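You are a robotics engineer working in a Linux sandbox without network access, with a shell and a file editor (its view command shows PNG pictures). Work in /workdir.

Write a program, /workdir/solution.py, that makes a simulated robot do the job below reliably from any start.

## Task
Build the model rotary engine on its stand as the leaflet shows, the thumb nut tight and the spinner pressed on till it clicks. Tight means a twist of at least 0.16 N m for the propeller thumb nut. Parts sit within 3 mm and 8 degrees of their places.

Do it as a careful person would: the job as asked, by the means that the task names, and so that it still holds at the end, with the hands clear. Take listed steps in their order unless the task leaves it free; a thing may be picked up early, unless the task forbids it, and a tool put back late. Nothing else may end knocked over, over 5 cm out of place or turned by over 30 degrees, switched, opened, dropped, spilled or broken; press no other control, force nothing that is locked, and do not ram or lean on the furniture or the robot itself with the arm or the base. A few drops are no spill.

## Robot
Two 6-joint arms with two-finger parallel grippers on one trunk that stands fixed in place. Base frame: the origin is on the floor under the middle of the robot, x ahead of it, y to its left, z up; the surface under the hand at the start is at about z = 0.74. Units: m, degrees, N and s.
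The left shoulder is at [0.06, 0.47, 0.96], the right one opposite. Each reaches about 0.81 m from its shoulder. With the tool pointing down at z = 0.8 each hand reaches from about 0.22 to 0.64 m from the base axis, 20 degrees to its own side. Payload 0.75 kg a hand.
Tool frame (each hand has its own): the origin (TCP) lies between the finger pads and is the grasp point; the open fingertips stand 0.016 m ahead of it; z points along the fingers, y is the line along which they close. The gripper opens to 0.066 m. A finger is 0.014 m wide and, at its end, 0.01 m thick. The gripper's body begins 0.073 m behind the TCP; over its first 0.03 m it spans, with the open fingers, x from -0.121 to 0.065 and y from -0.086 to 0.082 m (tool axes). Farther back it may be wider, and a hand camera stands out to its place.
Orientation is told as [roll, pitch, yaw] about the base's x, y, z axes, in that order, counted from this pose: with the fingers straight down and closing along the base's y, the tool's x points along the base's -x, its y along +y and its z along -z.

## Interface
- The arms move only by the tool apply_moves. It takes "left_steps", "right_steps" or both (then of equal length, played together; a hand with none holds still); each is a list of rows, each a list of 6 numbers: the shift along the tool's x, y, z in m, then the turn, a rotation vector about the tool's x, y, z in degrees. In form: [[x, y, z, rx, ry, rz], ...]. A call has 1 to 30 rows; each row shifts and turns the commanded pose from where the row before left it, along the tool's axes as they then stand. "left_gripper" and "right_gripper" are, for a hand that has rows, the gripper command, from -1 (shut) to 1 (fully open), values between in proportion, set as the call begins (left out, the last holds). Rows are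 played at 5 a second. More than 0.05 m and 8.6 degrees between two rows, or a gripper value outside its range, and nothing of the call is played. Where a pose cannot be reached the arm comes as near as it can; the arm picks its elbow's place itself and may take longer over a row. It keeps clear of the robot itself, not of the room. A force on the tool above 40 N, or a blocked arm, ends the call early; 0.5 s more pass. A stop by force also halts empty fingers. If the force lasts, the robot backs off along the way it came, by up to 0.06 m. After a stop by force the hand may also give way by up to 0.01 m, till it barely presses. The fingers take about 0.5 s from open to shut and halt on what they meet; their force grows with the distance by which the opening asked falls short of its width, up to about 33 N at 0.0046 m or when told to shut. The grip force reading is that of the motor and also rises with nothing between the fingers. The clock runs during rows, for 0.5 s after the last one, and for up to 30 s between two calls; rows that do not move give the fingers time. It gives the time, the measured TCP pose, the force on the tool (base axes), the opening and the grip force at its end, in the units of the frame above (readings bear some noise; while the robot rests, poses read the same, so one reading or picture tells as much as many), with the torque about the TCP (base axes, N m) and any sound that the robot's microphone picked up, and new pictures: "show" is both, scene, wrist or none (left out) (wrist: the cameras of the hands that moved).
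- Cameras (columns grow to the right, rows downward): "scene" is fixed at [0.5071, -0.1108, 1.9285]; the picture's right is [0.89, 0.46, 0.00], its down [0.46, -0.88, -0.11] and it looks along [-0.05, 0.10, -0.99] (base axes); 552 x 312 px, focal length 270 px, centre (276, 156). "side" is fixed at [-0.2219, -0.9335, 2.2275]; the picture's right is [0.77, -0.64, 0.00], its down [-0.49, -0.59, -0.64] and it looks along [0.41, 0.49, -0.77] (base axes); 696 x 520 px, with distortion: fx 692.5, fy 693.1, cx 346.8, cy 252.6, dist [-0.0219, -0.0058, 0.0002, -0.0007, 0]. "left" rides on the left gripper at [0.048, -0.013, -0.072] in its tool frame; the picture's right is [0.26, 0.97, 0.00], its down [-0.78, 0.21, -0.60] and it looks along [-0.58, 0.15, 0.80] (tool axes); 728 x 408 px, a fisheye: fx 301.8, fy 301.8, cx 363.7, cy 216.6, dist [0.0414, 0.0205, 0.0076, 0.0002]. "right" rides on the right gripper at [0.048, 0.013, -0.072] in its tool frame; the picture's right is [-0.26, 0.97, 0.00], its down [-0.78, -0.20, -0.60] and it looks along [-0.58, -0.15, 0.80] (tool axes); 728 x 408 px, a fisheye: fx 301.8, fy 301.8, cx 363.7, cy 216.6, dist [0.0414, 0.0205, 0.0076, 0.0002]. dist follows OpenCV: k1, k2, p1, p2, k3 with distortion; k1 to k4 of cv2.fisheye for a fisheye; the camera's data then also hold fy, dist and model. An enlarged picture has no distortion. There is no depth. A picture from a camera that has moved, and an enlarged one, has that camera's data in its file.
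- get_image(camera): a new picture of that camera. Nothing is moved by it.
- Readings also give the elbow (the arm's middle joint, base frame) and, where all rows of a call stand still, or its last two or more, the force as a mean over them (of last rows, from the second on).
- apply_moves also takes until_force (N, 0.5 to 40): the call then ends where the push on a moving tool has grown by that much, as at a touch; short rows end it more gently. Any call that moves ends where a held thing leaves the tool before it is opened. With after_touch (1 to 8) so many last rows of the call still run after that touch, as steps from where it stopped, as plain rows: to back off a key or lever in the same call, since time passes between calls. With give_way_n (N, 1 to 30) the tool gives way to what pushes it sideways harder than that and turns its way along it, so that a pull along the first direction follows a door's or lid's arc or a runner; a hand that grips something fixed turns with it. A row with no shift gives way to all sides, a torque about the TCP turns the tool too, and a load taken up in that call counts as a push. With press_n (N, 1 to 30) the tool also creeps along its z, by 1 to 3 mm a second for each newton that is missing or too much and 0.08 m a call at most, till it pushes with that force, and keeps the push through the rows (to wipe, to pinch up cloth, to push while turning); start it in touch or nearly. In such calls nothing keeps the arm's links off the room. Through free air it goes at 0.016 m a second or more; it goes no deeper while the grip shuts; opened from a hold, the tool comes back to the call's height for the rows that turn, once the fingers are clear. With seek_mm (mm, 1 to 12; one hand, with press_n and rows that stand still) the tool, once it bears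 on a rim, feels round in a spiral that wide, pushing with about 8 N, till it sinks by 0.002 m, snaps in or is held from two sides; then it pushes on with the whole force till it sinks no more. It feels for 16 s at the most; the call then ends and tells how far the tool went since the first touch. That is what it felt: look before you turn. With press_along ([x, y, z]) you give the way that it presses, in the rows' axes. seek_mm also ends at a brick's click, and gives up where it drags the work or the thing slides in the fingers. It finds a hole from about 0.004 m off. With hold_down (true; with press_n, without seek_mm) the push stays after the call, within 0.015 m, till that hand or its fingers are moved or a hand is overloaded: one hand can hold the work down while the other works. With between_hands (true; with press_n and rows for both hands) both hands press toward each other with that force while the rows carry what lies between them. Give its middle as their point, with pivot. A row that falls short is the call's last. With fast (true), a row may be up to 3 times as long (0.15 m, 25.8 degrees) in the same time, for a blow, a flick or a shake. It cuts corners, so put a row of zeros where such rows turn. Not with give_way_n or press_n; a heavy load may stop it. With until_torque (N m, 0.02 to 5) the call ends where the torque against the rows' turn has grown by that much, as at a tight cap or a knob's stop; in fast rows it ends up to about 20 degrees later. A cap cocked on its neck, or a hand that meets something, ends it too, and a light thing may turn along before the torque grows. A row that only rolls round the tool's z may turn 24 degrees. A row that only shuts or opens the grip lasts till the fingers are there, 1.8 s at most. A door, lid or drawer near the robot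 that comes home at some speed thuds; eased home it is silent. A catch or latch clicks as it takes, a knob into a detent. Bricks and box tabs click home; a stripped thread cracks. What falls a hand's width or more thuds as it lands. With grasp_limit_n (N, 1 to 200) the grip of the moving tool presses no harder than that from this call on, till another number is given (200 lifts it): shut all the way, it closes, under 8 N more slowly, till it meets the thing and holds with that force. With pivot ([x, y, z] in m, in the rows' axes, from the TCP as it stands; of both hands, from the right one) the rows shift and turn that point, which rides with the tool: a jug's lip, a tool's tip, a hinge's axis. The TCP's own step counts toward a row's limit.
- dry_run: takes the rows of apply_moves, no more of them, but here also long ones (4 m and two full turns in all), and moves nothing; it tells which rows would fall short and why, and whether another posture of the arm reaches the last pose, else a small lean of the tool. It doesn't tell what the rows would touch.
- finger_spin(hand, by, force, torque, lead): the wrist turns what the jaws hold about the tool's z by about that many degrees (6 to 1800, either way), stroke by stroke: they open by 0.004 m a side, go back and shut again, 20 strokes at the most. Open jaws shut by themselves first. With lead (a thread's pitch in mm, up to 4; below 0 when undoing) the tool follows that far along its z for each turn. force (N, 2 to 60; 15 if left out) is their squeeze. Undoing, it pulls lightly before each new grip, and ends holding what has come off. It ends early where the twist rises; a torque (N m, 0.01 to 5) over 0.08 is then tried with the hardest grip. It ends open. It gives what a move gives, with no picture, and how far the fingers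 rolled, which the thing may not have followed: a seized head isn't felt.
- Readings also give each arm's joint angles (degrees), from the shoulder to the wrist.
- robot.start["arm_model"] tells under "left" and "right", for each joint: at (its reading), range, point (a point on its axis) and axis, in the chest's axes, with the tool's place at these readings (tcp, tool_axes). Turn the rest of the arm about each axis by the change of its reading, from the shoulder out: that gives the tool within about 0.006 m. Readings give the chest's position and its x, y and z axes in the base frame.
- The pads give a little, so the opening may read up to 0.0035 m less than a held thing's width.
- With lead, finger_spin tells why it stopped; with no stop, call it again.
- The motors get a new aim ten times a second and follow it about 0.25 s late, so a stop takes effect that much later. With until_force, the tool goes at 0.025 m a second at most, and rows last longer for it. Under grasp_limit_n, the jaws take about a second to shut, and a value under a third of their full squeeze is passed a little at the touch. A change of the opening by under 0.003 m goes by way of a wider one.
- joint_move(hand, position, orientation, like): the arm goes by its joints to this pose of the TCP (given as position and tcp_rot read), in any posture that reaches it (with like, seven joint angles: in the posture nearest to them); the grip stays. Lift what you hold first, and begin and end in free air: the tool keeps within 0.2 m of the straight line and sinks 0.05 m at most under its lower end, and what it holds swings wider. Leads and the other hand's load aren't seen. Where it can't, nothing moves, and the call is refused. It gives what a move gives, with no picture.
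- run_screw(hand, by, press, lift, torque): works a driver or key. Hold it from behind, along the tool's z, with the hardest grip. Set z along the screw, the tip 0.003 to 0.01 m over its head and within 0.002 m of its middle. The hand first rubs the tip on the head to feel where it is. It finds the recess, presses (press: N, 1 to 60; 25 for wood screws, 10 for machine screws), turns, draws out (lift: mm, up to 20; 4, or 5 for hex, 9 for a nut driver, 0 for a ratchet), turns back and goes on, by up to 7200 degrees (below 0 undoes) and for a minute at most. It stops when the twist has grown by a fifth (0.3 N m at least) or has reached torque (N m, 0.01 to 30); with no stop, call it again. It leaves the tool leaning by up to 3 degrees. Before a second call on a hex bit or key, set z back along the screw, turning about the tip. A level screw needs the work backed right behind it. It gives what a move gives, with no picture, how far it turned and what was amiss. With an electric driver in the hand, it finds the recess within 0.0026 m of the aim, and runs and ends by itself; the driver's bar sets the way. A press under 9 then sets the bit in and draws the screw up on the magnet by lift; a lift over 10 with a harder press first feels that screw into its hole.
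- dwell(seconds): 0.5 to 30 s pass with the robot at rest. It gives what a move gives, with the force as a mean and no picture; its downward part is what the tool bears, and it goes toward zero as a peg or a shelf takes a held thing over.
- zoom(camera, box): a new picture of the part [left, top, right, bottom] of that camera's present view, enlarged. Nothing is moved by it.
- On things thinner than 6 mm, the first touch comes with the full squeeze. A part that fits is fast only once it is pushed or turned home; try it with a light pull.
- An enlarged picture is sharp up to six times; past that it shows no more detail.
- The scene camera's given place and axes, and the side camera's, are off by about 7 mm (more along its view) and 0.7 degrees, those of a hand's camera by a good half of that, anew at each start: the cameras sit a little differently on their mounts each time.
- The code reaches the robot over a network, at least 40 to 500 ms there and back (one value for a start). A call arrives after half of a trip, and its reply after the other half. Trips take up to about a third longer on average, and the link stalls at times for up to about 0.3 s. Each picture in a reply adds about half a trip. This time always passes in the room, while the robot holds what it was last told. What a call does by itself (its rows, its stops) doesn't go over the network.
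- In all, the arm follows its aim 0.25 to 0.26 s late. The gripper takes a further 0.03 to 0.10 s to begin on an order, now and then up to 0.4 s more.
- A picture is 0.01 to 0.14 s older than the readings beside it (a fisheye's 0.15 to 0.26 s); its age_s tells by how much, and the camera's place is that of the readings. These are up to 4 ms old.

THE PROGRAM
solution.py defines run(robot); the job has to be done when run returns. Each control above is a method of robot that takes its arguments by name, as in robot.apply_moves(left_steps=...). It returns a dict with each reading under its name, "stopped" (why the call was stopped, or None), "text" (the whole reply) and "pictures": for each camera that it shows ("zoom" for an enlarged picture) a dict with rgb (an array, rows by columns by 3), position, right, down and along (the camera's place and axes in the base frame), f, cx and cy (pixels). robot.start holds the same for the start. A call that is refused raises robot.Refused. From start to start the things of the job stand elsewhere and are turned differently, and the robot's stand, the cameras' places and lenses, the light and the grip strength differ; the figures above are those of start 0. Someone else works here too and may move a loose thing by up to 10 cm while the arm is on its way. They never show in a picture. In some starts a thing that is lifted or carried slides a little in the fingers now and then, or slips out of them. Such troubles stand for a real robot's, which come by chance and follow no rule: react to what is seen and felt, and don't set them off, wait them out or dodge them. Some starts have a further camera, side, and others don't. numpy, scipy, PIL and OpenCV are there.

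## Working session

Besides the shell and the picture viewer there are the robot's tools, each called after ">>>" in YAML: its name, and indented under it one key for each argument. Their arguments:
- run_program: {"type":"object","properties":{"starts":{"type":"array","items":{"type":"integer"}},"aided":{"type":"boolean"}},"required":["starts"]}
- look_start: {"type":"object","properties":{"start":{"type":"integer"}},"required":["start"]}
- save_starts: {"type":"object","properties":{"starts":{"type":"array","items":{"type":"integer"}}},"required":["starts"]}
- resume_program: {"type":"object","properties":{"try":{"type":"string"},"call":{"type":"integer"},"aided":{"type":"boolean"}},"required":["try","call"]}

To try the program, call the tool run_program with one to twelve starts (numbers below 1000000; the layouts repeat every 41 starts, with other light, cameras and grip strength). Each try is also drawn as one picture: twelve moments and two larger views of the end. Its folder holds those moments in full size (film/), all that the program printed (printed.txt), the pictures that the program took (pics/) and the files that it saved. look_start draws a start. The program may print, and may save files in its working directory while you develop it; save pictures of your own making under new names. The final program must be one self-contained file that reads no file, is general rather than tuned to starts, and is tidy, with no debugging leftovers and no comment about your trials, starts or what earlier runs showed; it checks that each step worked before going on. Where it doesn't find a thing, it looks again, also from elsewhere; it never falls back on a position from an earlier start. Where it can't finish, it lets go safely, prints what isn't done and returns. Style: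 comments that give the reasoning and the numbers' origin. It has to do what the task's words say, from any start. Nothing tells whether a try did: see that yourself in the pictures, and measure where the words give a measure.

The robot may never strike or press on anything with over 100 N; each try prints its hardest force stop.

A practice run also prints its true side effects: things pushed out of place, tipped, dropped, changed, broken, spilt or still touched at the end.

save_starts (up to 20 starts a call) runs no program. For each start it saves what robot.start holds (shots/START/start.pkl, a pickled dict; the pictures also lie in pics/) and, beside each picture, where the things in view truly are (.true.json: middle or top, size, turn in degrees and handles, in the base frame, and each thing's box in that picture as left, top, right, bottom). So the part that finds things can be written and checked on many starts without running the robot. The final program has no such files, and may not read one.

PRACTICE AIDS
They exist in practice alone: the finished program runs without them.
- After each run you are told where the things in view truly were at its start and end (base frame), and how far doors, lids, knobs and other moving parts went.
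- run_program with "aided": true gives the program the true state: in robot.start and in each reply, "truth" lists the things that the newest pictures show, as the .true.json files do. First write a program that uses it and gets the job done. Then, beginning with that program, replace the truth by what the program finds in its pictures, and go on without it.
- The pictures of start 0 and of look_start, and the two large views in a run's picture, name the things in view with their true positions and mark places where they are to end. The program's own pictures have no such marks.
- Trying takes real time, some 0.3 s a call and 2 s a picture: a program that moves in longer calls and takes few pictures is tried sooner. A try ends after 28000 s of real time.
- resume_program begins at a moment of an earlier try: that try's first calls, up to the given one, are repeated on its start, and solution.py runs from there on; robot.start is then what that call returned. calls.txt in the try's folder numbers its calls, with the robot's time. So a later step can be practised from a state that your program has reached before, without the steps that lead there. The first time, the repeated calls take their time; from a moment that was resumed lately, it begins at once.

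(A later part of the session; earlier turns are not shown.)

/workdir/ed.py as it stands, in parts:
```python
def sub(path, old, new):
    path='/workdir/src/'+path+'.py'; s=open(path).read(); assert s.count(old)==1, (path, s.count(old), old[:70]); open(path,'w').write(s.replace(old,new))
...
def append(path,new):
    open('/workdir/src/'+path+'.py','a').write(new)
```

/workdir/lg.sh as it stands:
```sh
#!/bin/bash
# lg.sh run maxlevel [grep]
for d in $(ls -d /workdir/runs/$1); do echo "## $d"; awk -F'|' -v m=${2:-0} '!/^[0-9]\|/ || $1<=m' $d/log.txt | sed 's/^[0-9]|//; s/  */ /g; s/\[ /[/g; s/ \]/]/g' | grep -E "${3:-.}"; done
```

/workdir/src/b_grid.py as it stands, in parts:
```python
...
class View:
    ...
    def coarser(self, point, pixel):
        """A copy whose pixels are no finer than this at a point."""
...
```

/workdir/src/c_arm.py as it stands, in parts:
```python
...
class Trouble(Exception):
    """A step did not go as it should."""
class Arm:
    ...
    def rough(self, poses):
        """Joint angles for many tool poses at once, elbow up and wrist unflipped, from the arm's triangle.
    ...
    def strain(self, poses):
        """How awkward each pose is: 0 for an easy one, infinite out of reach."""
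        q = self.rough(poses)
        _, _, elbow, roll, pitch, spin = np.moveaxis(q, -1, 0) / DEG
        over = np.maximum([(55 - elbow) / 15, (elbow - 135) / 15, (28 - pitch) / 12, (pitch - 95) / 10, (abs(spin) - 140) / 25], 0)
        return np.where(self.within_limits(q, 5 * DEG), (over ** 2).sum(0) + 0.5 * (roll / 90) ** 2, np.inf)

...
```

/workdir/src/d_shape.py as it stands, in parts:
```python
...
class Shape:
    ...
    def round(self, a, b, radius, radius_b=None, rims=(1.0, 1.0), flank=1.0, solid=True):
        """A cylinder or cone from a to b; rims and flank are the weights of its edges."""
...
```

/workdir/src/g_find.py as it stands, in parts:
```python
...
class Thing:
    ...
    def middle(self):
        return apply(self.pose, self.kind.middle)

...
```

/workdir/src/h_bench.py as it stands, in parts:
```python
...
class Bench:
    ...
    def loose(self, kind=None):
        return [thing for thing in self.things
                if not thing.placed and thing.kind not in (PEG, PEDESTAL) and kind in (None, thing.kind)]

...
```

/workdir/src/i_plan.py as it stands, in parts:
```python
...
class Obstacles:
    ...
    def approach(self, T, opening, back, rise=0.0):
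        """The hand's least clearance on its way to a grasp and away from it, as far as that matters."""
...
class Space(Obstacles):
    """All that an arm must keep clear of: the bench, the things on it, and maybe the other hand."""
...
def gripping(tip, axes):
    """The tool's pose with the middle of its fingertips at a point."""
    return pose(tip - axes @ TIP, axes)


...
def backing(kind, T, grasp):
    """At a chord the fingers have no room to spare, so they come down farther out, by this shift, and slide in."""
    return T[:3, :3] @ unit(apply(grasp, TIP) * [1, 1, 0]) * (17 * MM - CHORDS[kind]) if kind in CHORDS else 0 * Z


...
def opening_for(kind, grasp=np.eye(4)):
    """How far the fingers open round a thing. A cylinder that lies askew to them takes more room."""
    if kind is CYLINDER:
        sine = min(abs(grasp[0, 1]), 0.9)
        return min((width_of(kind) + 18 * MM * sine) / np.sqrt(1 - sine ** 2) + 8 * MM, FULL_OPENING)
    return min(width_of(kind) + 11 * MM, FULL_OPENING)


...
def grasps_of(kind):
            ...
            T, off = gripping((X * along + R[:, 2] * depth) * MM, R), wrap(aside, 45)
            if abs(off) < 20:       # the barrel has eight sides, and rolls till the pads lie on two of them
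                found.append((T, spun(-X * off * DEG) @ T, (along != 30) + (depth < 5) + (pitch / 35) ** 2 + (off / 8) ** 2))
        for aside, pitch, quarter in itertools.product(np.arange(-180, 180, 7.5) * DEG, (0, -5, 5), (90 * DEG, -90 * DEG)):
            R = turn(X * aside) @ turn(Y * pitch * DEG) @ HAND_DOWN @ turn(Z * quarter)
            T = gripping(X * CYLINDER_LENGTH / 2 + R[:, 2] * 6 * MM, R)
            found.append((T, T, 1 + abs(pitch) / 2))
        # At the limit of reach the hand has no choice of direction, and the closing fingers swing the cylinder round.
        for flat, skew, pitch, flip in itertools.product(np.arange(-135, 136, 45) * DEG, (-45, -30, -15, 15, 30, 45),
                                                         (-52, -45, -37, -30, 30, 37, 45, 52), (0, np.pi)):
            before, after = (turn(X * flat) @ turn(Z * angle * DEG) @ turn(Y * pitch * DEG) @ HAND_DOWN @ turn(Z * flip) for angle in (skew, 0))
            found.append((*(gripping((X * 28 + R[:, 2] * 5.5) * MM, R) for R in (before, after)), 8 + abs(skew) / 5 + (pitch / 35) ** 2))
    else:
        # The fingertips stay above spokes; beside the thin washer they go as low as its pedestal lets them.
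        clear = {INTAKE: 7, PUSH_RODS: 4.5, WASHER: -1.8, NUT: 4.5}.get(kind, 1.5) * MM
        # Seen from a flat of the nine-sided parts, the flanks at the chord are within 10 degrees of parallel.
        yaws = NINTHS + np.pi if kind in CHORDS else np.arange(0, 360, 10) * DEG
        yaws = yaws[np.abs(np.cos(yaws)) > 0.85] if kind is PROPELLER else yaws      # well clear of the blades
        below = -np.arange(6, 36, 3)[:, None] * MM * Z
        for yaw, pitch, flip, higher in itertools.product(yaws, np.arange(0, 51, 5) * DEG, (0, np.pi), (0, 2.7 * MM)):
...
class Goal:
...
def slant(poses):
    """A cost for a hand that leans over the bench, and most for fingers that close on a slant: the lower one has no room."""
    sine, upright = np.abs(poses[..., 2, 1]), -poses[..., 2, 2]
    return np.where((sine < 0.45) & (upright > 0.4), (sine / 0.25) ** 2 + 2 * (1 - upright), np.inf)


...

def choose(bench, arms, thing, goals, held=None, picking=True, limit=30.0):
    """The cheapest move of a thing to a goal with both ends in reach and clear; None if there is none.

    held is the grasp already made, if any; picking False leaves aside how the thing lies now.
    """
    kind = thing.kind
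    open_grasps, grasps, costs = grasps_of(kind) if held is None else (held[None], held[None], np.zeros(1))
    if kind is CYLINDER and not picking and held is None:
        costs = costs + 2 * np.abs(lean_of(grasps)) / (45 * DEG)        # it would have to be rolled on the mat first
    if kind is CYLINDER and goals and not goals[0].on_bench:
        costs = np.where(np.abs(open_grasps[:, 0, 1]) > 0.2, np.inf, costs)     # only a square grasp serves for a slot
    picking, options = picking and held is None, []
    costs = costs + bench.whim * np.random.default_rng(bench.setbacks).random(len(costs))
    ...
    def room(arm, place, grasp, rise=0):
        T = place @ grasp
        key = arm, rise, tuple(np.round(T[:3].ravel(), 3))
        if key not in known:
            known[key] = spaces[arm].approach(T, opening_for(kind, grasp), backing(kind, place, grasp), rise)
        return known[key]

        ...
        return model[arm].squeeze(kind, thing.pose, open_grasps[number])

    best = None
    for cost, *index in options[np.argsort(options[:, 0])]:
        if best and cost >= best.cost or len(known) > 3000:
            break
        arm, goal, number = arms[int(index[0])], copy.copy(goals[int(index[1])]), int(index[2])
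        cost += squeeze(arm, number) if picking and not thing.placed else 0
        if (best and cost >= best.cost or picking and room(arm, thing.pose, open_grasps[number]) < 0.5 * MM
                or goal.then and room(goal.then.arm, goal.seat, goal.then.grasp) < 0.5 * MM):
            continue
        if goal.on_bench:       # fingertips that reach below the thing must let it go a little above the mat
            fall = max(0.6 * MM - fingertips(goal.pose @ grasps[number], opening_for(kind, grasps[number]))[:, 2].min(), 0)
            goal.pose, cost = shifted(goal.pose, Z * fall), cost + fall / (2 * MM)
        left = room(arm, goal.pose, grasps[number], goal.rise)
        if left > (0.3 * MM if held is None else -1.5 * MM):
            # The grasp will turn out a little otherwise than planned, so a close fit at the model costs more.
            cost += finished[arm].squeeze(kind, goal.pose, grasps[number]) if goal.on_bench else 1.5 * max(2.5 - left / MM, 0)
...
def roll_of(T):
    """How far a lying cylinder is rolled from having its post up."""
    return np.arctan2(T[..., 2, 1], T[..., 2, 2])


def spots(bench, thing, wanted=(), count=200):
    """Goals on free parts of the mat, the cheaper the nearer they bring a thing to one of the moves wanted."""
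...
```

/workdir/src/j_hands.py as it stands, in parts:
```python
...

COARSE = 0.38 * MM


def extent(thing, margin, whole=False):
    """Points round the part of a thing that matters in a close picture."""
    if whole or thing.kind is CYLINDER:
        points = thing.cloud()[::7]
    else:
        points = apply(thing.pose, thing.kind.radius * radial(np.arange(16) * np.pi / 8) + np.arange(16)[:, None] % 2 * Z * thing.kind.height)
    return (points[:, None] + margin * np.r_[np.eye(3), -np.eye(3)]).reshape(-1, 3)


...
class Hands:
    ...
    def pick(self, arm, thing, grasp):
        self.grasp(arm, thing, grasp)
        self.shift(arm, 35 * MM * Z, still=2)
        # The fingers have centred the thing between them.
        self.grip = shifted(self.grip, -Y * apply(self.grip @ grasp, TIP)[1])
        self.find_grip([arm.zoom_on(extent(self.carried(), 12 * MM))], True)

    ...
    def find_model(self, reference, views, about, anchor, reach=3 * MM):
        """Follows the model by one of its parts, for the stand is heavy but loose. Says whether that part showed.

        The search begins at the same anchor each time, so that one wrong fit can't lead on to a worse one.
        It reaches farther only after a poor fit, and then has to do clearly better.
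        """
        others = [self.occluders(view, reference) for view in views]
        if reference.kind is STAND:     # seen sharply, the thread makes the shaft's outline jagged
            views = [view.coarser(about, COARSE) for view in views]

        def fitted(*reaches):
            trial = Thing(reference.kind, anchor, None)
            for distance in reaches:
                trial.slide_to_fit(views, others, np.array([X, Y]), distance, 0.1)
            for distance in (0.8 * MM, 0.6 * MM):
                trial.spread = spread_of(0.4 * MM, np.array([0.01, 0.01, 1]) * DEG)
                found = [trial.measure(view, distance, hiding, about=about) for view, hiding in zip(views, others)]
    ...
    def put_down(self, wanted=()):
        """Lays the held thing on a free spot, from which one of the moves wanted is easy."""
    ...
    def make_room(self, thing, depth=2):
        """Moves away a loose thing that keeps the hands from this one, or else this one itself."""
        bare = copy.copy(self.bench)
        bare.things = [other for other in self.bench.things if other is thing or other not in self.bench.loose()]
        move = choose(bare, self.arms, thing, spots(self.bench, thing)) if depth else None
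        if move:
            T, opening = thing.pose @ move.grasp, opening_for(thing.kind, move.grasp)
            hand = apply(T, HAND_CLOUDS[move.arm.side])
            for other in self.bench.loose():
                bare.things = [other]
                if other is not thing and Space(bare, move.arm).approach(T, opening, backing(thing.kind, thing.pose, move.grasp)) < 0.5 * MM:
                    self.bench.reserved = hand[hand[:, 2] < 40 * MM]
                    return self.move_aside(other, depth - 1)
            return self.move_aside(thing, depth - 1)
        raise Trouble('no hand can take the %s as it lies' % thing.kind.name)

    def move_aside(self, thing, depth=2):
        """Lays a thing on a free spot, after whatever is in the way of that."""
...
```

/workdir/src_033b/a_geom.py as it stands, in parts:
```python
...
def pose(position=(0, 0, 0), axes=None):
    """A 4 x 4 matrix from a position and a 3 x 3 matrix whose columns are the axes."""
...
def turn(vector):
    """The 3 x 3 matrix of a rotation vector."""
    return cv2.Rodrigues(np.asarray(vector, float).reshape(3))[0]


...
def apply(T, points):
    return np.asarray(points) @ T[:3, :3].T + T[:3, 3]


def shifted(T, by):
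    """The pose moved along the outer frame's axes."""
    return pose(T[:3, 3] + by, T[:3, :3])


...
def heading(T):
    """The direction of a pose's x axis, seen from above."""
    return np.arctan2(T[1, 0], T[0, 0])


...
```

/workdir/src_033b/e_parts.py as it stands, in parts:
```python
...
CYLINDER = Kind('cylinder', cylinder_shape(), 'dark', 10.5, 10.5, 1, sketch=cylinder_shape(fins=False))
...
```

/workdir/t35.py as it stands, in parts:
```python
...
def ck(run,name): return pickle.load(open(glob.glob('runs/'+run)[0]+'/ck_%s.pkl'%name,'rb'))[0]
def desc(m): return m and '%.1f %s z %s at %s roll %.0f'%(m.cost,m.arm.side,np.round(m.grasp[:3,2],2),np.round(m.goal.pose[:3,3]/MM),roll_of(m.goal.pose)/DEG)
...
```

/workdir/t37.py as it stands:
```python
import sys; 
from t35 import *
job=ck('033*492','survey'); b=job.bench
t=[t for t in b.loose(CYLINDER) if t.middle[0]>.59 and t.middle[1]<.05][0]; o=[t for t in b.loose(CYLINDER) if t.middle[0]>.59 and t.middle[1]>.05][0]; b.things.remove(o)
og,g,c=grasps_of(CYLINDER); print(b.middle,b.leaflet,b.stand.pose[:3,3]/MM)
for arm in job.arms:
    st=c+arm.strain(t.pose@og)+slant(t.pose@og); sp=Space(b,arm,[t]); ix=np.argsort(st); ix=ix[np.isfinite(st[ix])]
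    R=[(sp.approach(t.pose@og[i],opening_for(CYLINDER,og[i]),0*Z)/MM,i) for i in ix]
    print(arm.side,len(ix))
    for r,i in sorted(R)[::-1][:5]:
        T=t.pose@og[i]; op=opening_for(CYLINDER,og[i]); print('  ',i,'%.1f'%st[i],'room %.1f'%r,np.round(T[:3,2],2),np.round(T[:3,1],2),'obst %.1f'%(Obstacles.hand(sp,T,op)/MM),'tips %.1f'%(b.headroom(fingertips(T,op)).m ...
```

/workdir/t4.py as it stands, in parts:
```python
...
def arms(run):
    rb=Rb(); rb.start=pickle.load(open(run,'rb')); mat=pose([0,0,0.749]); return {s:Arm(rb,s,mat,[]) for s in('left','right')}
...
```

```bash
cd /workdir && python3 - <<'E'
from ed import *
sub('j_hands','COARSE = 0.38 * MM\n\n\ndef extent(','def extent(')
sub('j_hands','view.coarser(about, COARSE)','view.coarser(about, 0.3 * MM)')
E
python3 t37.py; sed -n 1,200p src/c_arm.py
```

```text
[0.47 0.02 0.  ] (np.float64(-0.19499999999999884), np.float64(0.26500000000000157)) [505.18  20.39  -0.07]
right 0
left 12
   5476 17.7 room -2.7 [ 0.39 -0.68 -0.62] [0.87 0.5  0.  ] obst -2.7 tips 3.0 body 14.1
   5478 16.4 room -5.3 [ 0.35 -0.61 -0.71] [0.87 0.5  0.  ] obst -5.3 tips 2.9 body 26.8
   5481 15.7 room -10.2 [ 0.3  -0.52 -0.8 ] [-0.87 -0.5   0.  ] obst -10.2 tips 3.0 body 18.8
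   5480 15.9 room -11.7 [ 0.3  -0.52 -0.8 ] [0.87 0.5  0.  ] obst -11.7 tips 3.0 body 41.1
   5495 21.4 room -16.1 [ 0.5  -0.5  -0.71] [-0.71 -0.71  0.  ] obst -16.1 tips 2.9 body -4.0
from b_grid import *

# ---------------------------------------------------------------- the arms

HAND_DOWN = np.diag([-1.0, 1.0, -1.0])      # the tool's axes at roll, pitch and yaw 0
JOINTS = [0, 1, 3, 4, 5, 6]                 # the third of the seven readings belongs to no joint
FULL_OPENING = 66 * MM
KINK = np.arctan2(0.06, 0.3)                # the elbow lies this much ahead of the upper arm's own line


class Trouble(Exception):
    """A step did not go as it should."""


class Arm:
    """One arm, with the errors of its readings learnt from what its camera sees.

    Poses are in the mat's frame: z = 0 on the mat, x and y along its grid, the origin near the robot's.
    Joint angles q are always those of the readings.
    """

    # What is learnt, with its spread as the task's words give it: six joint offsets, the place and
    # lean of the arm's foot, the camera's seat on the hand, and the sag of shoulder, elbow and wrist.
    SPREAD = np.r_[[2.5 * DEG] * 6, [15 * MM] * 2, 6 * MM, [1 * DEG] * 3, [4 * MM] * 3, [0.5 * DEG] * 3, [0.3 * DEG] * 3]
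    # Each joint's stiffness in N m per radian, from the force readings against the joint's lag.
    STIFFNESS = np.array([100, 90, 200, 40, 100, 10.0])

    def __init__(self, robot, side, mat, sounds):
        self.robot, self.side, self.mat, self.sounds = robot, side, mat, sounds
        start = robot.start
        model, chest = start['arm_model'][side], pose(start['chest position'], np.transpose(start['chest axes']))
        self.at = np.radians(model['at'])[JOINTS]
        # Within its range, elbow and wrist are kept from going straight, where they follow badly.
        self.low = np.maximum(np.radians(model['range'])[JOINTS, 0], np.radians([-180, -180, 28, -115, 7, -180]))
        self.high = np.minimum(np.radians(model['range'])[JOINTS, 1], np.radians([180, 180, 165, 115, 112, 180]))
        self.points = apply(chest, np.array(model['point'])[JOINTS])
        self.axes = unit(np.array(model['axis'])[JOINTS]) @ chest[:3, :3].T
        self.home = self.read_pose(start)
        self.lens = start['pictures'][side]
        self.seat = inv(self.home) @ camera_pose(self.lens)
        self.shoulder = apply(inv(mat), self.points[1])
        self.errors = np.zeros(len(self.SPREAD))
        self.sightings, self.calibrated = [], False
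        self.q = self.at.copy()
        self.aim = self.at.copy()
        self.slack = np.zeros(6)            # how far the middle of each joint's play lies off the expected
        self.command = self.home.copy()
        self.opening, self.squeeze = start[side + '_opening'], 0.0
        self.stopped, self.twist = None, 0.0

    # ---- kinematics

    def read_pose(self, reply):
        axes = Rotation.from_euler('xyz', reply[self.side + '_tcp_rot'], degrees=True).as_matrix()
        return pose(reply[self.side + '_position'], axes @ HAND_DOWN)

    def chain(self, q):
        """The tool's pose by the robot's own model, and each joint's axis and a point on it."""
        R, t = np.eye(3), np.zeros(3)
        axes, points = np.empty((6, 3)), np.empty((6, 3))
        for j in range(6):
            axes[j], points[j] = R @ self.axes[j], R @ self.points[j] + t
            R = R @ turn(self.axes[j] * (q[j] - self.at[j]))
            t = points[j] - R @ self.points[j]
        return pose(t, R) @ self.home, axes, points

    def foot(self, errors):
        return inv(self.mat) @ pose(self.points[1] + errors[6:9], turn(errors[9:12])) @ pose(-self.points[1])

    def true_chain(self, q, errors=None):
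        """The same, in the mat's frame and with the errors learnt."""
        e = self.errors if errors is None else errors
        lean = np.array([q[1] + KINK, q[1] + q[2], q[1] + q[2] + q[4]])      # of upper arm, forearm and hand
        load = np.cumsum((np.sin(lean) * [1.0, 0.7, 0.2])[::-1])[::-1]
        T, axes, points = self.chain(q + e[:6] + np.array([0, e[18] * load[0], e[19] * load[1], 0, e[20] * load[2], 0]))
        foot = self.foot(e)
        return foot @ T, axes @ foot[:3, :3].T, apply(foot, points)

    def camera_seat(self, errors=None):
        e = self.errors if errors is None else errors
        return nudged(self.seat, e[12:18])

    def camera(self, q=None):
        return self.true_chain(self.q if q is None else q)[0] @ self.camera_seat()

    def tool(self, q=None):
        return self.true_chain(self.q if q is None else q)[0]

    @staticmethod
    def jacobian(T, axes, points):
        return np.c_[np.cross(axes, T[:3, 3] - points), axes].T

    def _solve(self, chain, T, q):
        for _ in range(25):
            here, axes, points = chain(q)
            miss = gap(here, T)
            if np.abs(miss).max() < 2e-6:
                return q
            J = self.jacobian(here, axes, points)
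            step = np.linalg.solve(J.T @ J + 1e-7 * np.eye(6), J.T @ miss)
            q = q + step * min(1, 0.4 / np.abs(step).max())
        return None

    def rough(self, poses):
        """Joint angles for many tool poses at once, elbow up and wrist unflipped, from the arm's triangle.

        A pose beyond reach gives a straight elbow, which the limits rule out.
        """
        poses = inv(self.foot(self.errors)) @ poses
        upper, fore, hand = self.points[2] - self.points[1], self.points[4] - self.points[2], self.home[:3, 3] - self.points[4]
        y, z = poses[..., :3, 1], poses[..., :3, 2]
        to_wrist = poses[..., :3, 3] - norm(hand) * z - self.points[1]
        reach, a, b = norm(to_wrist), norm(upper), norm(fore)
        elbow = np.arccos(np.clip((reach ** 2 - a ** 2 - b ** 2) / (2 * a * b), -1, 1))
        lean = np.arccos(to_wrist[..., 2] / reach) - np.arctan2(b * np.sin(elbow), a + b * np.cos(elbow))
        azimuth = np.arctan2(to_wrist[..., 1], to_wrist[..., 0])
        forearm = radial(azimuth) * np.sin(lean + elbow)[..., None] + Z * np.cos(lean + elbow)[..., None]
        level, hinge = radial(azimuth + np.pi / 2), unit(np.cross(forearm, z))

        def angle(u, v, axis):
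            return np.arctan2(np.sum(np.cross(u, v) * axis, -1), np.sum(u * v, -1))

        return np.stack([azimuth * self.axes[0, 2], lean - KINK, elbow + KINK,
                         angle(level, hinge, forearm) * np.sign(self.axes[3] @ fore), angle(forearm, z, hinge),
                         angle(hinge, y, z) * np.sign(self.axes[5] @ hand)], -1) - self.errors[:6]

    def solve(self, T, spare=3 * DEG):
        """The joint angles for a tool pose; None where there are none."""
        q = self.rough(T)
        q = self._solve(self.true_chain, T, q) if self.within_limits(q, spare - 4 * DEG) else None
        return q if q is not None and self.within_limits(q, spare) else None

    def within_limits(self, q, spare=3 * DEG):
        return np.all((q > self.low + spare) & (q < self.high - spare), -1)

    def toward(self, T, q):
        """Joint angles near q for a pose on the way: its place counts, its orientation may give."""
        first, W = q, np.diag([1, 1, 1, 0.01, 0.01, 0.01])
        for _ in range(8):
            here, axes, points = self.true_chain(q)
            J = self.jacobian(here, axes, points)
            H, g = J.T @ W @ J + 1e-4 * np.eye(6), J.T @ W @ gap(here, T) + 1e-4 * (first - q)
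            step = np.linalg.solve(H, g)
            stuck = (q <= self.low) & (step < 0) | (q >= self.high) & (step > 0)
            step = np.linalg.solve(H + np.diag(1e3 * stuck), g)       # a joint at its limit leaves the work to the others
            q = np.clip(q + step * min(1, 0.4 / max(np.abs(step).max(), 1e-9)), self.low, self.high)
            if np.abs(step).max() < 0.01 * DEG:
                break
        return q

    def strain(self, poses):
        """How awkward each pose is: 0 for an easy one, infinite out of reach."""
        q = self.rough(poses)
        _, _, elbow, roll, pitch, spin = np.moveaxis(q, -1, 0) / DEG
        over = np.maximum([(55 - elbow) / 15, (elbow - 135) / 15, (28 - pitch) / 12, (pitch - 95) / 10, (abs(spin) - 140) / 25], 0)
        return np.where(self.within_limits(q, 5 * DEG), (over ** 2).sum(0) + 0.5 * (roll / 90) ** 2, np.inf)

    # ---- learning the errors

    def sight(self, view):
        """Notes where the mat's grid shows the camera to be, up to whole squares. Says whether it did."""
        C = fit_grid(view, view.pose, 0.03 if self.calibrated else 0.2)
        if C is None or self.calibrated and norm(gap(view.pose, C)[:3]) > 6 * MM:
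            return False
        H = grid_terms(view, C, 0.5)[0] / 0.3 ** 2 + np.diag(np.r_[[1.0] * 3, [0.01] * 3])
        floor = np.diag(np.r_[[0.2 * MM] * 3, [0.04 * DEG] * 3] ** 2)       # what the model leaves unexplained
        self.sightings = self.sightings[:8] + self.sightings[8:][-24:] + [(view.q, C, np.linalg.inv(H) + floor)]
        if self.calibrated:
            self.refit()
            view.pose = self.camera(view.q)
        return True

    def calibrate(self, phase=None):
        """Settles on which square each sighting lies, and returns where the grid lies against the robot's axes.

        The lines' directions and spacing alone fix the errors to a few millimetres, which tells the squares.
        """
        self.refit(False)
        misses = np.array([gap(self.camera(q), C)[:2] for q, C, _ in self.sightings])
        own = np.angle(np.exp(2j * np.pi * misses / GRID).sum(0)) / (2 * np.pi) * GRID
        own = own if phase is None else phase + wrap(own - phase, GRID)
        self.sightings = [(q, shifted(C, np.r_[own + wrap(miss - own, GRID) - miss, 0]), covariance)
                          for (q, C, covariance), miss in zip(self.sightings, misses)]
        self.refit()
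        self.refit()
        self.calibrated = True
        return own

    def shift_frame(self, by):
        """Takes all sightings to lie some whole squares farther along the grid."""
        self.sightings = [(q, shifted(C, by), covariance) for q, C, covariance in self.sightings]
        self.errors[6:9] += by
        self.refit()

    def refit(self, squares_known=True):
        for _ in range(2 if squares_known else 4):
            H, g = np.diag(self.SPREAD ** -2), self.errors / self.SPREAD ** 2
            for q, C, covariance in self.sightings:
                miss, J = self._sighting_terms(q, C)
                W = np.linalg.inv(covariance + (0 if squares_known else np.diag([1.0, 1.0, 0, 0, 0, 0])))
```

```bash
cd /workdir && sed -n 200,443p src/c_arm.py; grep -n "def cylinder" -A32 src/e_parts.py
```

```text
                W = np.linalg.inv(covariance + (0 if squares_known else np.diag([1.0, 1.0, 0, 0, 0, 0])))
                if self.calibrated:
                    W = W / (1 + miss @ W @ miss / 50)
                H, g = H + J.T @ W @ J, g + J.T @ W @ miss
            self.errors = self.errors - np.linalg.solve(H, g)

    def _sighting_terms(self, q, C):
        T, axes, points = self.true_chain(q)
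        here = T @ self.camera_seat()
        joints = self.jacobian(here, axes, points)
        lean = np.array([q[1] + KINK, q[1] + q[2], q[1] + q[2] + q[4]])
        load = np.cumsum((np.sin(lean) * [1.0, 0.7, 0.2])[::-1])[::-1]
        foot = self.jacobian(here, np.eye(3), points[1])
        J = np.c_[joints, np.eye(6)[:, :3], foot, np.kron(np.eye(2), T[:3, :3]), joints[:, [1, 2, 4]] * load]
        return gap(C, here), J

    # ---- moving

    def _heard(self, reply):
        """Joint angles and pose are each rounded; together they tell the angles more finely."""
        rough = q = np.radians(reply[self.side + '_joint angles'])[JOINTS]
        read, W = self.read_pose(reply), np.diag(np.r_[[0.06 * MM] * 3, [0.04 * DEG] * 3] ** -2)
        for _ in range(2):
            T, axes, points = self.chain(q)
            J, firm = self.jacobian(T, axes, points), (0.04 * DEG) ** -2
            q = q + np.linalg.solve(J.T @ W @ J + firm * np.eye(6), J.T @ W @ gap(T, read) + firm * (rough - q))
        self.q = q
        self.opening, self.squeeze = reply[self.side + '_opening'], reply[self.side + '_gripper_force']
        self.stopped, self.twist = reply['stopped'], reply[self.side + '_torque'][2]
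        self.sounds += re.findall(r'\w+', ' '.join(re.findall(r'^heard:(.*)', reply['text'], re.MULTILINE)))
        if self.stopped:        # a stop leaves the commanded pose at the measured one
            self.aim, self.command = q.copy(), read

    def jump(self, q):
        """Goes by the joints to these angles. As the pose is told outright, the commanded pose is then known."""
        T = self.chain(q)[0]
        angles = Rotation.from_matrix(T[:3, :3] @ HAND_DOWN).as_euler('xyz', degrees=True)
        self.aim, self.command = q.copy(), T
        self._heard(self.robot.joint_move(hand=self.side, position=T[:3, 3].tolist(), orientation=angles.tolist(),
                                          like=np.insert(q / DEG, 2, 0).tolist()))

    def play_of(self, q):
        """The middle and the half width of the band of aim less angle in which friction holds each joint still.

        The arm's weight bears on the shoulder's band in proportion to the reach.
        """
        reach = 0.3 * (np.sin(q[1] + KINK) + np.sin(q[1] + q[2])) + 0.1 * np.sin(q[1] + q[2] + q[4])
        middle = np.array([0, -0.45 - 1.85 * reach, -0.3, 0, 0, 0]) * DEG
        return middle + self.slack, np.array([0.15, 0.75 + 0.75 * reach, 0.4, 0.1, 0.2, 0.15]) * DEG

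    def send(self, poses, opening=None, still=0, **options):
        """Sends the commanded pose through a list of poses. Rows are rounded as the robot rounds them."""
        rows = []
        for T in poses:
            step = inv(self.command) @ T
            shift, roll = np.round(step[:3, 3], 4), np.round(turn_of(step) / DEG, 2)
            rows.append([*shift.tolist(), *roll.tolist()])
            self.command = self.command @ pose(shift, turn(roll * DEG))
        rows += [[0.0] * 6] * max(still, not rows)
        if opening is not None:
            options[self.side + '_gripper'] = float(np.clip(2 * opening / FULL_OPENING - 1, -1, 1))
        for first in range(0, len(rows), 30):
            self._heard(self.robot.apply_moves(**{self.side + '_steps': rows[first:first + 30]}, **options))
            if self.stopped:
                break

    def play(self, aims, **options):
        """Sends the arm through a list of joint aims, in rows within the allowed size."""
        poses = [self.command]
        for aim in aims:
            count = 1
            while True:
                more = [self.chain(self.aim + (aim - self.aim) * (i + 1) / count)[0] for i in range(count)]
                steps = np.array([gap(a, b) for a, b in zip(poses[-1:] + more, more)])
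                size = max(norm(steps[:, :3]).max() / 0.049, norm(steps[:, 3:]).max() / (8.5 * DEG))
                if size <= 1:
                    break
                count = int(np.ceil(count * size))
            poses += more
            self.aim = aim.copy()
        self.send(poses[1:], **options)

    def _note_play(self, way):
        """A joint that has just turned one way rests at that edge of its band; any other lies inside it."""
        middle, half = self.play_of(self.q)
        lag = self.aim - self.q - middle
        self.slack = (self.slack + np.where(way != 0, lag - way * half, lag - np.clip(lag, -half, half))).clip(-2 * DEG, 2 * DEG)

    def straining(self, force):
        """How far the joints' aims must lead for the tool to push with a force."""
        return self.jacobian(*self.true_chain(self.q))[:3].T @ force / self.STIFFNESS

    def give(self, force):
        """How far a free tool moves when told to push with a force."""
        return self.jacobian(*self.true_chain(self.q))[:3] @ self.straining(force)

    def follow(self, path, learn=False, push=np.zeros(3), **options):
        """Moves through joint angles, each joint led by its play in the direction that it turns."""
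        if np.abs(path[-1] - self.q).max() > 8 * DEG:       # most of a large slack belongs to the posture that is left
            self.slack = self.slack.clip(-0.6 * DEG, 0.6 * DEG)
        aims, last, start = [], self.q, self.q
        lead = self.aim - self.q
        for q in path:
            middle, half = self.play_of(q)
            way = np.clip((q - last) / (0.06 * DEG), -1, 1)
            lead = middle + way * half + (1 - np.abs(way)) * np.clip(lead - middle, -half, half)
            aims.append(q + lead + self.straining(push))
            last = q
        self.play(aims, **options)
        if learn and not self.stopped:
            self._note_play(np.where((np.abs(way) == 1) & ((self.q - start) * way > 0.1 * DEG), way, 0))

    def creep(self, by, weights=(1, 1, 0.3), learn=True, **options):
        """Shifts the tool a little without a turn of the commanded pose, which would land about 1 mm astray.

        The shift to command is the one whose effect, through the joints' play, comes nearest.
        """
        to_aims = np.linalg.inv(self.jacobian(*self.chain(self.aim)))[:, :3]
        J, (middle, half), start = self.jacobian(*self.true_chain(self.q))[:3], self.play_of(self.q), self.q
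        lattice = np.stack(np.meshgrid(*[np.arange(-7, 8)] * 3), -1).reshape(-1, 3)
        best = np.array(by, float)
        for pitch in (1.2 * MM, 0.3 * MM, 0.1 * MM):
            shifts = best + lattice * pitch
            lag = self.aim + shifts @ to_aims.T - start - middle
            effect = (lag - np.clip(lag, -half, half)) @ J.T
            best = shifts[np.argmin(norm((effect - by) * weights) ** 2 + 0.001 * norm(shifts - by) ** 2)]
        aim = self._solve(self.chain, shifted(self.command, best), self.aim)
        way, self.aim = np.sign(aim - self.aim), aim
        self.send([shifted(self.command, best)], **options)
        if learn and not self.stopped:      # a joint that turns against its aim has been pushed, and tells nothing of its play
            self._note_play(np.where((self.q - start) * way > 0.08 * DEG, way, 0))

    def settle(self, T, within=1 * MM, height=1.5 * MM, lean=1 * DEG, tries=8):
        """Brings the tool to a pose nearby, by its readings. Says whether it got there."""
        for _ in range(tries):
            miss = gap(self.tool(), T)
            if norm(miss[:2]) < within and abs(miss[2]) < height and norm(miss[3:]) < lean:
                return True
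            if norm(miss[3:]) > lean or miss[2] > height or norm(miss[:3]) > 6 * MM:
                q = self.solve(T, 0)
                if q is None:
                    return False
                self.follow([q], learn=True, still=1)
            else:
                self.creep(np.r_[miss[:2], min(miss[2], 0)], still=1)
            if self.stopped:
                return False
        return False

    def sink(self, T, step=8 * MM, within=0.7 * MM, way=Z, free=2 * MM):
        """Lowers the tool onto a pose, from a direction, in short steps steered by the readings. Returns the height left.

        More than free above the pose a stall is put down to the joints' friction, and the steps go on adding up,
        to about 10 N at most. Lower down it is taken for a touch, and each step asks only for itself.
        """
        stalls, owed, slack = 0, 0.0, self.slack
        while owed < self.give(10 * Z)[2]:
            miss = gap(self.tool(), T)[:3]
            touched = stalls * (miss[2] > -free)
            if miss[2] > -within or touched > 1 or stalls > 4 or stalls and self.stopped:
                break
            down, height = min(max(-0.8 * miss[2], 1 * MM), 2.5 * MM if stalls else step), self.tool()[2, 3]
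            aside = miss + way / way[2] * max(-miss[2] - down, 0)
            self.creep(np.r_[aside[:2] * (not touched), -down - 2 * MM * touched], learn=not touched)
            owed += down + 2 * MM * touched - (height - self.tool()[2, 3])
            stalls = stalls + 1 if height - self.tool()[2, 3] < 0.25 * down or self.stopped else 0
            slack = slack if stalls else self.slack
            log('   sink', gap(T, self.tool()) / U, self.stopped or '', self.slack[1:3] / DEG, level=2)  #dev
        self.slack = slack      # what a touch has held back is no friction
        return self.tool()[2, 3] - T[2, 3]

    def stir(self, aloft, poses, free):
        """Lowers the tool while it goes to and fro through some poses, with a push that grows slowly from nothing.

        As long as it is more than free above them, it heads for the pose aloft instead.
        """
        done = 0
        for _ in range(len(poses) + 6):
            left = self.tool()[2, 3] - aloft[2, 3]
            if done == len(poses) or left < 0.3 * MM or self.stopped:
                return
            miss = gap(self.tool(), aloft if left > free else poses[done])
            done += left <= free
            self.creep(np.r_[miss[:2], -MM * (1.5 if left > free else min(0.4 + 0.4 * done, 2))], learn=left > free)
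            log('   stir', done, gap(poses[0], self.tool()) / U, self.stopped or '', self.slack[1:3] / DEG, level=2)  #dev

    def line(self, T, step=0.04, start=None):
        """Joint angles along the straight way to a tool pose; None if that pose is out of reach."""
        start = self.q if start is None else start
        goal, here = self.solve(T, 0), self.tool(start)
        if goal is None:
            return None
        count = int(max(1, np.ceil(norm(T[:3, 3] - here[:3, 3]) / step), np.ceil(np.abs(goal - start).max() / (8 * DEG))))
        path = []
        for i in range(1, count):
            q = start + (goal - start) * i / count
            path.append(self.toward(pose(here[:3, 3] + (T[:3, 3] - here[:3, 3]) * i / count, self.tool(q)[:3, :3]), q))
        return path + [goal]

    # ---- looking

    def rest(self):
        """Waits till the arm has all but stopped, and reads where."""
        for _ in range(6):
            before = self.tool()
            self.send([])
            if norm(gap(before, self.tool())[:3]) < 0.5 * MM:
                return

    def zoom(self, box):
        """An enlarged picture, taken at rest, since a picture is older than the readings."""
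        self.rest()
        view = View(self.robot.zoom(camera=self.side, box=[int(round(b)) for b in box])['pictures']['zoom'])
        view.q, view.side, view.opening = self.q.copy(), self.side, self.opening
        self.place(view)
        return view

    def zoom_on(self, points, margin=6):
        """An enlarged picture of some points in the mat's frame."""
        pixels = to_pixels(self.lens, apply(inv(self.camera()), points))
        size = np.array(self.lens['rgb'].shape[1::-1])
        low = np.clip(pixels.min(0) - margin, 0, size - 40)
        return self.zoom([*low, *np.clip(pixels.max(0) + margin, low + 40, size)])

    def place(self, view):
        """Works out anew where a picture of this arm's was taken, with all that has been learnt since."""
        view.pose, view.tool = self.camera(view.q), self.tool(view.q)

    def looking(self, target, distance, swing=0.0, lean=0.0, aside=0.0):
        """The most upright tool pose in reach that shows a point in the open space just ahead of the fingers.

        The line of sight leans away from the shoulder by lean at least, and sideways by aside; swing turns
        the hand about it.
        """
        eye = self.seat[:3, 3]
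        ray = unit([0, 0, 0.085] - eye)
        upright = turn(unit(np.cross(HAND_DOWN @ ray, -Z)) * np.arccos(ray[2])) @ HAND_DOWN
        outward = turn(Z * np.arctan2(*(target - self.shoulder)[1::-1]))
        for angle in np.arange(lean, 75 * DEG, 5 * DEG):
            R = outward @ turn(-Y * angle) @ turn(X * aside) @ turn(Z * swing) @ upright
            T = pose(target - R @ (eye + ray * distance), R)
            if self.strain(T) < 2.5:
                return T
        return None
76:def cylinder_shape(barrel=1.0, fins=True):
77-    """Its frame lies on its axis at the flange's back, with x toward the head and z along the rocker post.
78-
79-    barrel is the weight of the round edges, which say nothing about how it is rolled.
80-    """
81-    shape = Shape()
82-    shape.block([0, -6.8, -7.9], [3.5, 6.8, 7.9], 1.2)
83-    shape.block([3.9, -3.8, -7.8], [8.2, 3.8, 7.8], 0.7)
84-    shape.block([49.8, -1.5, 6], [53.4, 1.5, 17.7], 1.5)
85-    shape.round([8.2, 0, 0], [10.4, 0, 0], 9.8, rims=(barrel, barrel), flank=barrel)
86-    shape.round([10.4, 0, 0], [49.7, 0, 0], 7.8, rims=(0, 0), flank=0.7 * barrel)
87-    if fins:
88-        for x in 18 + 2.39 * np.arange(13):
89-            shape.round([x, 0, 0], [x + 0.85, 0, 0], 10.3, rims=(0.2, 0.2), flank=0.5)
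90-    else:
91-        shape.round([18, 0, 0], [47.6, 0, 0], 10.2, rims=(0.5 * barrel, 0.3 * barrel), flank=1.5 * barrel)
92-    shape.round([49.7, 0, 0], [52.7, 0, 0], 9.4, 8.4, rims=(0.4 * barrel, 0.7 * barrel), flank=barrel)
93-    shape.round([53, 0, 0], [60.5, 0, 0], 1.4, rims=(0, 0), flank=barrel)
94-    return shape
95-
96-
97-def cover_shape():
98-    shape = disc(32.5, 10, holes=True, foot=0.3)
99-    for out in radial(NINTHS):
100-        shape.circle(28 * out + Z * 11.2, 1.9, weight=0.25)
101-    return shape
102-
103-
104-def push_rod_shape():
105-    shape = disc(21, 14, holes=True)
106-    for out in radial(NINTHS):
107-        shape.round(21 * out + Z * 2, 79.5 * out + Z * 2, 1.1, rims=(0, 0), flank=0.25)
108-    return shape
```

```bash
cd /workdir && cat > t39.py <<'E'
from t35 import *
job=ck('033*492','survey'); b=job.bench
t=[t for t in b.loose(CYLINDER) if t.middle[0]>.59 and t.middle[1]<.05][0]; o=[t for t in b.loose(CYLINDER) if t.middle[0]>.59 and t.middle[1]>.05][0]; b.things.remove(o)
print(t.pose[:3,3]/MM, heading(t.pose)/DEG, roll_of(t.pose)/DEG)
arm=job.arms[1]; sp=Space(b,arm,[t]); out=[]
for along,flat,lean,skew,pitch,flip in itertools.product((28,22),(-45,0,45),(-15,-8,0,8,15),(-45,-37,-30,-22,-15,0,15,22,30,37,45),(-60,-52,-45,-37,-30,30,37,45,52,60),(0,180)):
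    R=turn(X*(flat+lean)*DEG)@turn(Z*skew*DEG)@turn(Y*pitch*DEG)@HAND_DOWN@turn(Z*flip*DEG); G=gripping((X*along+R[:,2]*5.5)*MM,R); T=t.pose@G
    st=arm.strain(T)+slant(T)
    if np.isfinite(st):
        r=sp.approach(T,opening_for(CYLINDER,G),0*Z)/MM
        if r>-1: out.append((r,float(st),along,flat,lean,skew,pitch,flip,np.round(arm.rough(T)/DEG)))
for o in sorted(out,key=lambda o:-o[0])[:40]: print('room %.1f st %.1f'%o[:2],*o[2:])
E
python3 t39.py
```

```text
[598.87  54.54  10.5 ] -90.00000000000001 0.0
room 0.3 st 1.0 22 0 -8 30 -45 0 [ 33.  64.  49.  36.  36. -47.]
room -0.4 st 1.0 22 0 8 15 -37 0 [ 34.  64.  49.  32.  36. -64.]
room -0.8 st 1.1 28 0 8 15 -37 0 [ 34.  65.  47.  31.  36. -62.]
room -0.8 st 1.0 28 0 8 15 -37 180 [ 34.  64.  49.  32.  35. 116.]
room -0.8 st 0.7 22 0 0 22 -45 0 [ 32.  63.  53.  45.  33. -66.]
room -0.9 st 1.1 22 0 -8 30 -52 0 [ 32.  62.  58.  54.  29. -65.]
```

```bash
cd /workdir && python3 - <<'E'
from ed import *
sub('i_plan','''        for flat, skew, pitch, flip in itertools.product(np.arange(-135, 136, 45) * DEG, (-45, -30, -15, 15, 30, 45),
                                                         (-52, -45, -37, -30, 30, 37, 45, 52), (0, np.pi)):
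            before, after = (turn(X * flat) @ turn(Z * angle * DEG) @ turn(Y * pitch * DEG) @ HAND_DOWN @ turn(Z * flip) for angle in (skew, 0))
            found.append((*(gripping((X * 28 + R[:, 2] * 5.5) * MM, R) for R in (before, after)), 8 + abs(skew) / 5 + (pitch / 35) ** 2))''',
'''        for flat, skew, pitch, flip in itertools.product(np.arange(-135, 136, 45) * DEG, (-45, -37, -30, -22, -15, 15, 22, 30, 37, 45),
                                                         (-52, -45, -37, -30, 30, 37, 45, 52), (0, np.pi)):
            before, after = (turn(X * flat) @ turn(Z * angle * DEG) @ turn(Y * pitch * DEG) @ HAND_DOWN @ turn(Z * flip) for angle in (skew, 0))
            found.append((*(gripping((X * (29 + pitch / 10) + R[:, 2] * 5.5) * MM, R) for R in (before, after)),
                          8 + abs(skew) / 5 + (pitch / 35) ** 2))''')
sub('i_plan','''held=None, picking=True, limit=30.0):''','''held=None, picking=True, limit=30.0, least=0.5 * MM):''')
sub('i_plan','''    held is the grasp already made, if any; picking False leaves aside how the thing lies now.
''','''    held is the grasp already made, if any; picking False leaves aside how the thing lies now;
    least is the clearance that the hand needs where it takes the thing.
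''')
sub('i_plan','''room(arm, thing.pose, open_grasps[number]) < 0.5 * MM
''','''room(arm, thing.pose, open_grasps[number]) < least
''')
sub('j_hands','''        move = choose(bare, self.arms, thing, spots(self.bench, thing)) if depth else None
        if move:
            T, opening = thing.pose @ move.grasp, opening_for(thing.kind, move.grasp)
            hand = apply(T, HAND_CLOUDS[move.arm.side])
            for other in self.bench.loose():
                bare.things = [other]
                if other is not thing and Space(bare, move.arm).approach(T, opening, backing(thing.kind, thing.pose, move.grasp)) < 0.5 * MM:
                    self.bench.reserved = hand[hand[:, 2] < 40 * MM]
                    return self.move_aside(other, depth - 1)
            return self.move_aside(thing, depth - 1)
        raise Trouble('no hand can take the %s as it lies' % thing.kind.name)''',
'''        goals = spots(self.bench, thing) if depth else []
        # If nothing else will do, the margin round the hand's body is used up.
        move = choose(bare, self.arms, thing, goals) or choose(bare, self.arms, thing, goals, limit=40, least=-2.5 * MM)
        if move is None:
            raise Trouble('no hand can take the %s as it lies' % thing.kind.name)
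        T, opening = thing.pose @ move.grasp, opening_for(thing.kind, move.grasp)
        hand = apply(T, HAND_CLOUDS[move.arm.side])
        for other in self.bench.loose():
            bare.things = [other]
            if other is not thing and Space(bare, move.arm).approach(T, opening, backing(thing.kind, thing.pose, move.grasp)) < 0.5 * MM:
                self.bench.reserved = hand[hand[:, 2] < 40 * MM]
                return self.move_aside(other, depth - 1)
        self.pick(move.arm, thing, move.grasp)
        self.put_down()''')
E
cat > t37.py <<'E'
from t35 import *
job=ck('033*492','survey'); b=job.bench
t=[t for t in b.loose(CYLINDER) if t.middle[0]>.59 and t.middle[1]<.05][0]; o=[t for t in b.loose(CYLINDER) if t.middle[0]>.59 and t.middle[1]>.05][0]; b.things.remove(o)
P=t.pose
for d in ([0,0],[-1.5,-.6],[1,1],[1,-1],[-1,1]):
    t.pose=shifted(P,np.r_[d,0]*MM); t0=time.time(); g=spots(b,t); m=choose(b,job.arms,t,g); m2=m or choose(b,job.arms,t,g,limit=40,least=-2.5*MM)
    print(d,m is not None,desc(m2),m2 and Space(b,m2.arm,[t]).approach(t.pose@m2.grasp,opening_for(CYLINDER,m2.grasp),0*Z)/MM,'%.1f'%(time.time()-t0))
E
python3 t37.py; grep -n "BODIES =" -B28 src/e_parts.py
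```

```text
[0, 0] False 34.1 left z [ 0.66  0.26 -0.71] at [595. 183.  10.] roll 0 -0.2082708996964371 5.1
[-1.5, -0.6] False 35.1 left z [ 0.66  0.26 -0.71] at [595. 183.  10.] roll 0 -1.6925039376034363 4.4
[1, 1] False 34.0 left z [ 0.66  0.26 -0.71] at [595. 183.  10.] roll 0 -0.012877388527834585 2.9
[1, -1] False 34.0 left z [ 0.66  0.26 -0.71] at [595. 183.  10.] roll 0 -0.03731017120323955 4.2
[-1, 1] True 14.2 left z [ 0.61  0.21 -0.77] at [595. 183.  10.] roll 0 1.1150740887655373 3.2
195-TIP = np.array([3.3, 0, 16.3]) * MM       # the middle of the fingertips' edge in the tool's frame
196-TIP_WIDTH = 10.4 * MM
197-EYE = np.array([48, 0, -72]) * MM         # where a hand's camera rides, but for 13 mm to one side
198-
199-
200-def finger_shape():
201-    """The finger on the +y side, when shut: a wedge that widens and thickens toward its root."""
202-    shape = Shape()
203-    inner = [[5.2, 0, 0], [17.8, 3.5, -35.6], [29, 7, -78]]
204-    outer = [[4.7, 2.4, 0], [13, 17, -35.6], [29, 27, -78]]
205-    for i in (0, 1):
206-        side = np.array(inner[i:i + 2] + outer[i:i + 2])
207-        shape.solid(np.r_[side, side * [-1, 1, 1]] + TIP / MM)
208-    return shape
209-
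210-
211-def body_shape(side):
212-    """The rest of the hand: the rail, the motor housing, the fisheye camera and the dummy camera opposite it."""
213-    shape, y = Shape(), -13 if side == 'left' else 13
214-    shape.solid([[x * w, s * 78, z] for x in (-1, 1) for s in (-1, 1) for w, z in ((24, -72), (35, -102))])
215-    for low, high in (([-30, -50, -76], [30, 50, -60]), ([-38, -42, -230], [38, 42, -100]),
216-                      ([38, y - 14, -103], [65, y + 14, -74]), ([-122, -23, -145], [-61, 23, -94]),
217-                      ([-70, -23, -135], [-35, 23, -86])):
218-        shape.block(low, high, 0)
219-    return shape
220-
221-
222-FINGER = finger_shape()
223:BODIES = {side: body_shape(side) for side in ('left', 'right')}
```

```bash
cd /workdir && cat dev3.py; tail -3 mem.log; free -m; nproc; df -h /workdir | tail -1; du -sh runs
```

```text
"""dev harness: logging, overlays, checkpoints"""
import sys,os,pickle,time,traceback,glob; sys.path.insert(0,'/workdir/src'); sys.path.insert(0,'/workdir')
from dev2 import *
import a_geom
exec('from %s import *'%sorted(glob.glob('/workdir/src/?_*.py'))[-1].split('/')[-1][:-3])
KINDS={k.name:k for k in KIT}
def _kind(n): return KINDS[n]
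Kind.__reduce__=lambda self:(_kind,(self.name,))
T0=time.time(); LIMIT=[125*60]
class TimeUp(Exception): pass
class Proxy:
    def __init__(s,r,n=0): s._r=r; s.n=n; s.Refused=r.Refused; s.start=r.start; s.clock=0; s.last=None
    def __getattr__(s,k):
        f=getattr(s._r,k)
        def g(**a):
            if time.time()-T0>LIMIT[0]: raise TimeUp()
            s.n+=1; o=f(**a); s.clock=o.get('clock',s.clock); s.last=o
            if k in('apply_moves','joint_move','dwell','finger_spin'):
                snd=[l for l in o['text'].split('\n') if 'sound' in l.lower() or 'heard' in l.lower()]
                if snd or o.get('stopped'): _log('    !!',snd,o.get('stopped') or '')
            return o
        return g
ST={}
def _log(*a,level=0):
    r=ST.get('robot'); P('%d|%d|%d'%(level,r.n if r else 0,r.clock if r else 0),*a)
def _show(tag,v,*things):
    d=View.__new__(View); d.__dict__.update({k:x for k,x in v.__dict__.items() if k not in('fingers','blind')})
    keep(d,tag,things=[(t.kind.name,t.pose.copy()) for t in things],call=ST['robot'].n); _log('  pic',len(LOG)-1,tag,level=2)
def save(job,name):
    r=job.robot; job.robot=None
    for a in job.arms: a.robot=None
    pickle.dump((job,r.n),open('ck_%s.pkl'%name,'wb')); job.robot=r
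    for a in job.arms: a.robot=r
    _log('== checkpoint',name,r.n,'cpu %.0f'%time.process_time(),'rss',__import__('resource').getrusage(0).ru_maxrss//1024)
def begin(robot,cls,ck=None):
    HOOKS['log']=_log; HOOKS['show']=_show
    if ck:
        job,n=pickle.load(open(ck,'rb')); job.__class__=cls; r=Proxy(robot,n); job.robot=r
        for a in job.arms: a.robot=r
    else: r=Proxy(robot); job=cls(r)
    ST['robot']=r; return job
def guarded(f):
    def run(robot):
        try: f(robot)
        except Exception: _log(traceback.format_exc()); print(traceback.format_exc()[-300:])
    return run
01:20:58 3586 0.35
01:21:18 3539 0.33
01:21:38 3588 0.44
               total        used        free      shared  buff/cache   available
Mem:            3987         398        3161          13         690        3588
Swap:              0           0           0
2
/dev/vda        252G   12G   70G  15% /
9.9G	runs
```

```bash
cd /workdir && sort -k2 -n mem.log | head -3; for s in 503 509 514; do ./lg.sh "033*$s" 0 'checkpoint' | tail -1; done; cat dev2.py | head -40; ps aux --sort=-rss | head -5 | cut -c1-150
```

```text
23:33:39 972 14.38
23:33:59 988 13.14
23:33:19 992 14.04
1979|2830 == checkpoint propeller 1979 cpu 750 rss 312
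1629|2373 == checkpoint washer 1629 cpu 576 rss 295
2033|2976 == checkpoint washer 2033 cpu 685 rss 312
import sys,os,pickle; sys.path.insert(0,'/workdir/src')
from d_shape import *
np.set_printoptions(precision=2,suppress=True,linewidth=200)
def down(p,yaw=0,pitch=0,roll=0): return pose(p,turn(Z*yaw*DEG)@turn(-Y*pitch*DEG)@turn(X*roll*DEG)@HAND_DOWN)
LOG=[]
def keep(v,tag,**k):
    f='im%03d.jpg'%len(LOG); cv2.imwrite(f,v.rgb[...,::-1],[1,98,cv2.IMWRITE_JPEG_SAMPLING_FACTOR,cv2.IMWRITE_JPEG_SAMPLING_FACTOR_444])
    d={a:b for a,b in v.__dict__.items() if a!='rgb' and not a.startswith('_')}; d.update(k,tag=tag,file=os.path.abspath(f)); LOG.append(d); pickle.dump(LOG,open('views.pkl','wb'))
def views(run):
    out=[]
    for d in pickle.load(open(run+'/views.pkl','rb')):
        v=View.__new__(View); v.__dict__.update(d); v._lines=None; v.blind=None; v._slopes={}; v.doubt=np.zeros((6,6)); v.rgb=cv2.imread(d['file'])[...,::-1].copy(); out.append(v)
    return out
def ball(p,r): return np.array(p)+r*np.r_[np.eye(3),-np.eye(3)]
def go(a,T,**k):
    path=a.line(T)
    if path is None: P('unreachable',T[:3,3]); return None
    a.follow(path,**k)
    if a.stopped: P('STOP',a.stopped)
    return True
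def travel(a,T,z=0.22,**k):
    H=a.tool()
    if H[2,3]<z-0.02: go(a,shifted(H,Z*(z-H[2,3])))
    if T[2,3]<z-0.02: go(a,shifted(T,Z*(z-T[2,3])))
    return go(a,T,**k)
_out=[]
def P(*a):
    if not _out: _out.append(open('log.txt','w'))
    print(*a,file=_out[0],flush=True)
U=np.r_[[MM]*3,[DEG]*3]

import json
def view_png(f):
    p=json.load(open(f[:-4]+'.json')); p['rgb']=cv2.imread(f)[...,::-1].copy(); return View(p)
def ortho(v,C,T,ur,vr,res=0.1):
    """resample plane z=0 of pose T (world) over ranges in mm, with ruler"""
    u=np.arange(ur[0],ur[1],res); w=np.arange(vr[1],vr[0],-res); G=np.stack(np.meshgrid(u,w),-1)
    P=np.concatenate([G*MM,np.zeros(G.shape[:2]+(1,))],-1); px=v.project(apply(inv(C)@T,P)).astype(np.float32)
    o=cv2.remap(v.rgb,px,None,cv2.INTER_CUBIC)[...,::-1].copy(); st=5 if ur[1]-ur[0]<90 else 10
    for a in range(int(np.ceil(ur[0]/st)*st),int(ur[1]),st):
USER       PID %CPU %MEM    VSZ   RSS TTY      STAT START   TIME COMMAND
root         1  1.0  0.3  68800 14600 ?        S<Ll Dec21   5:27 /process_api --firecracker-init --addr 0.0.0.0:2024 --max-ws-buffer-size 32768 --bloc
agent      944  0.0  0.1   6040  5000 ?        Ss   Dec21   0:01 bash /dev/fd/3
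agent    10031  0.0  0.1   7112  4192 ?        R    01:21   0:00 ps aux --sort=-rss
```

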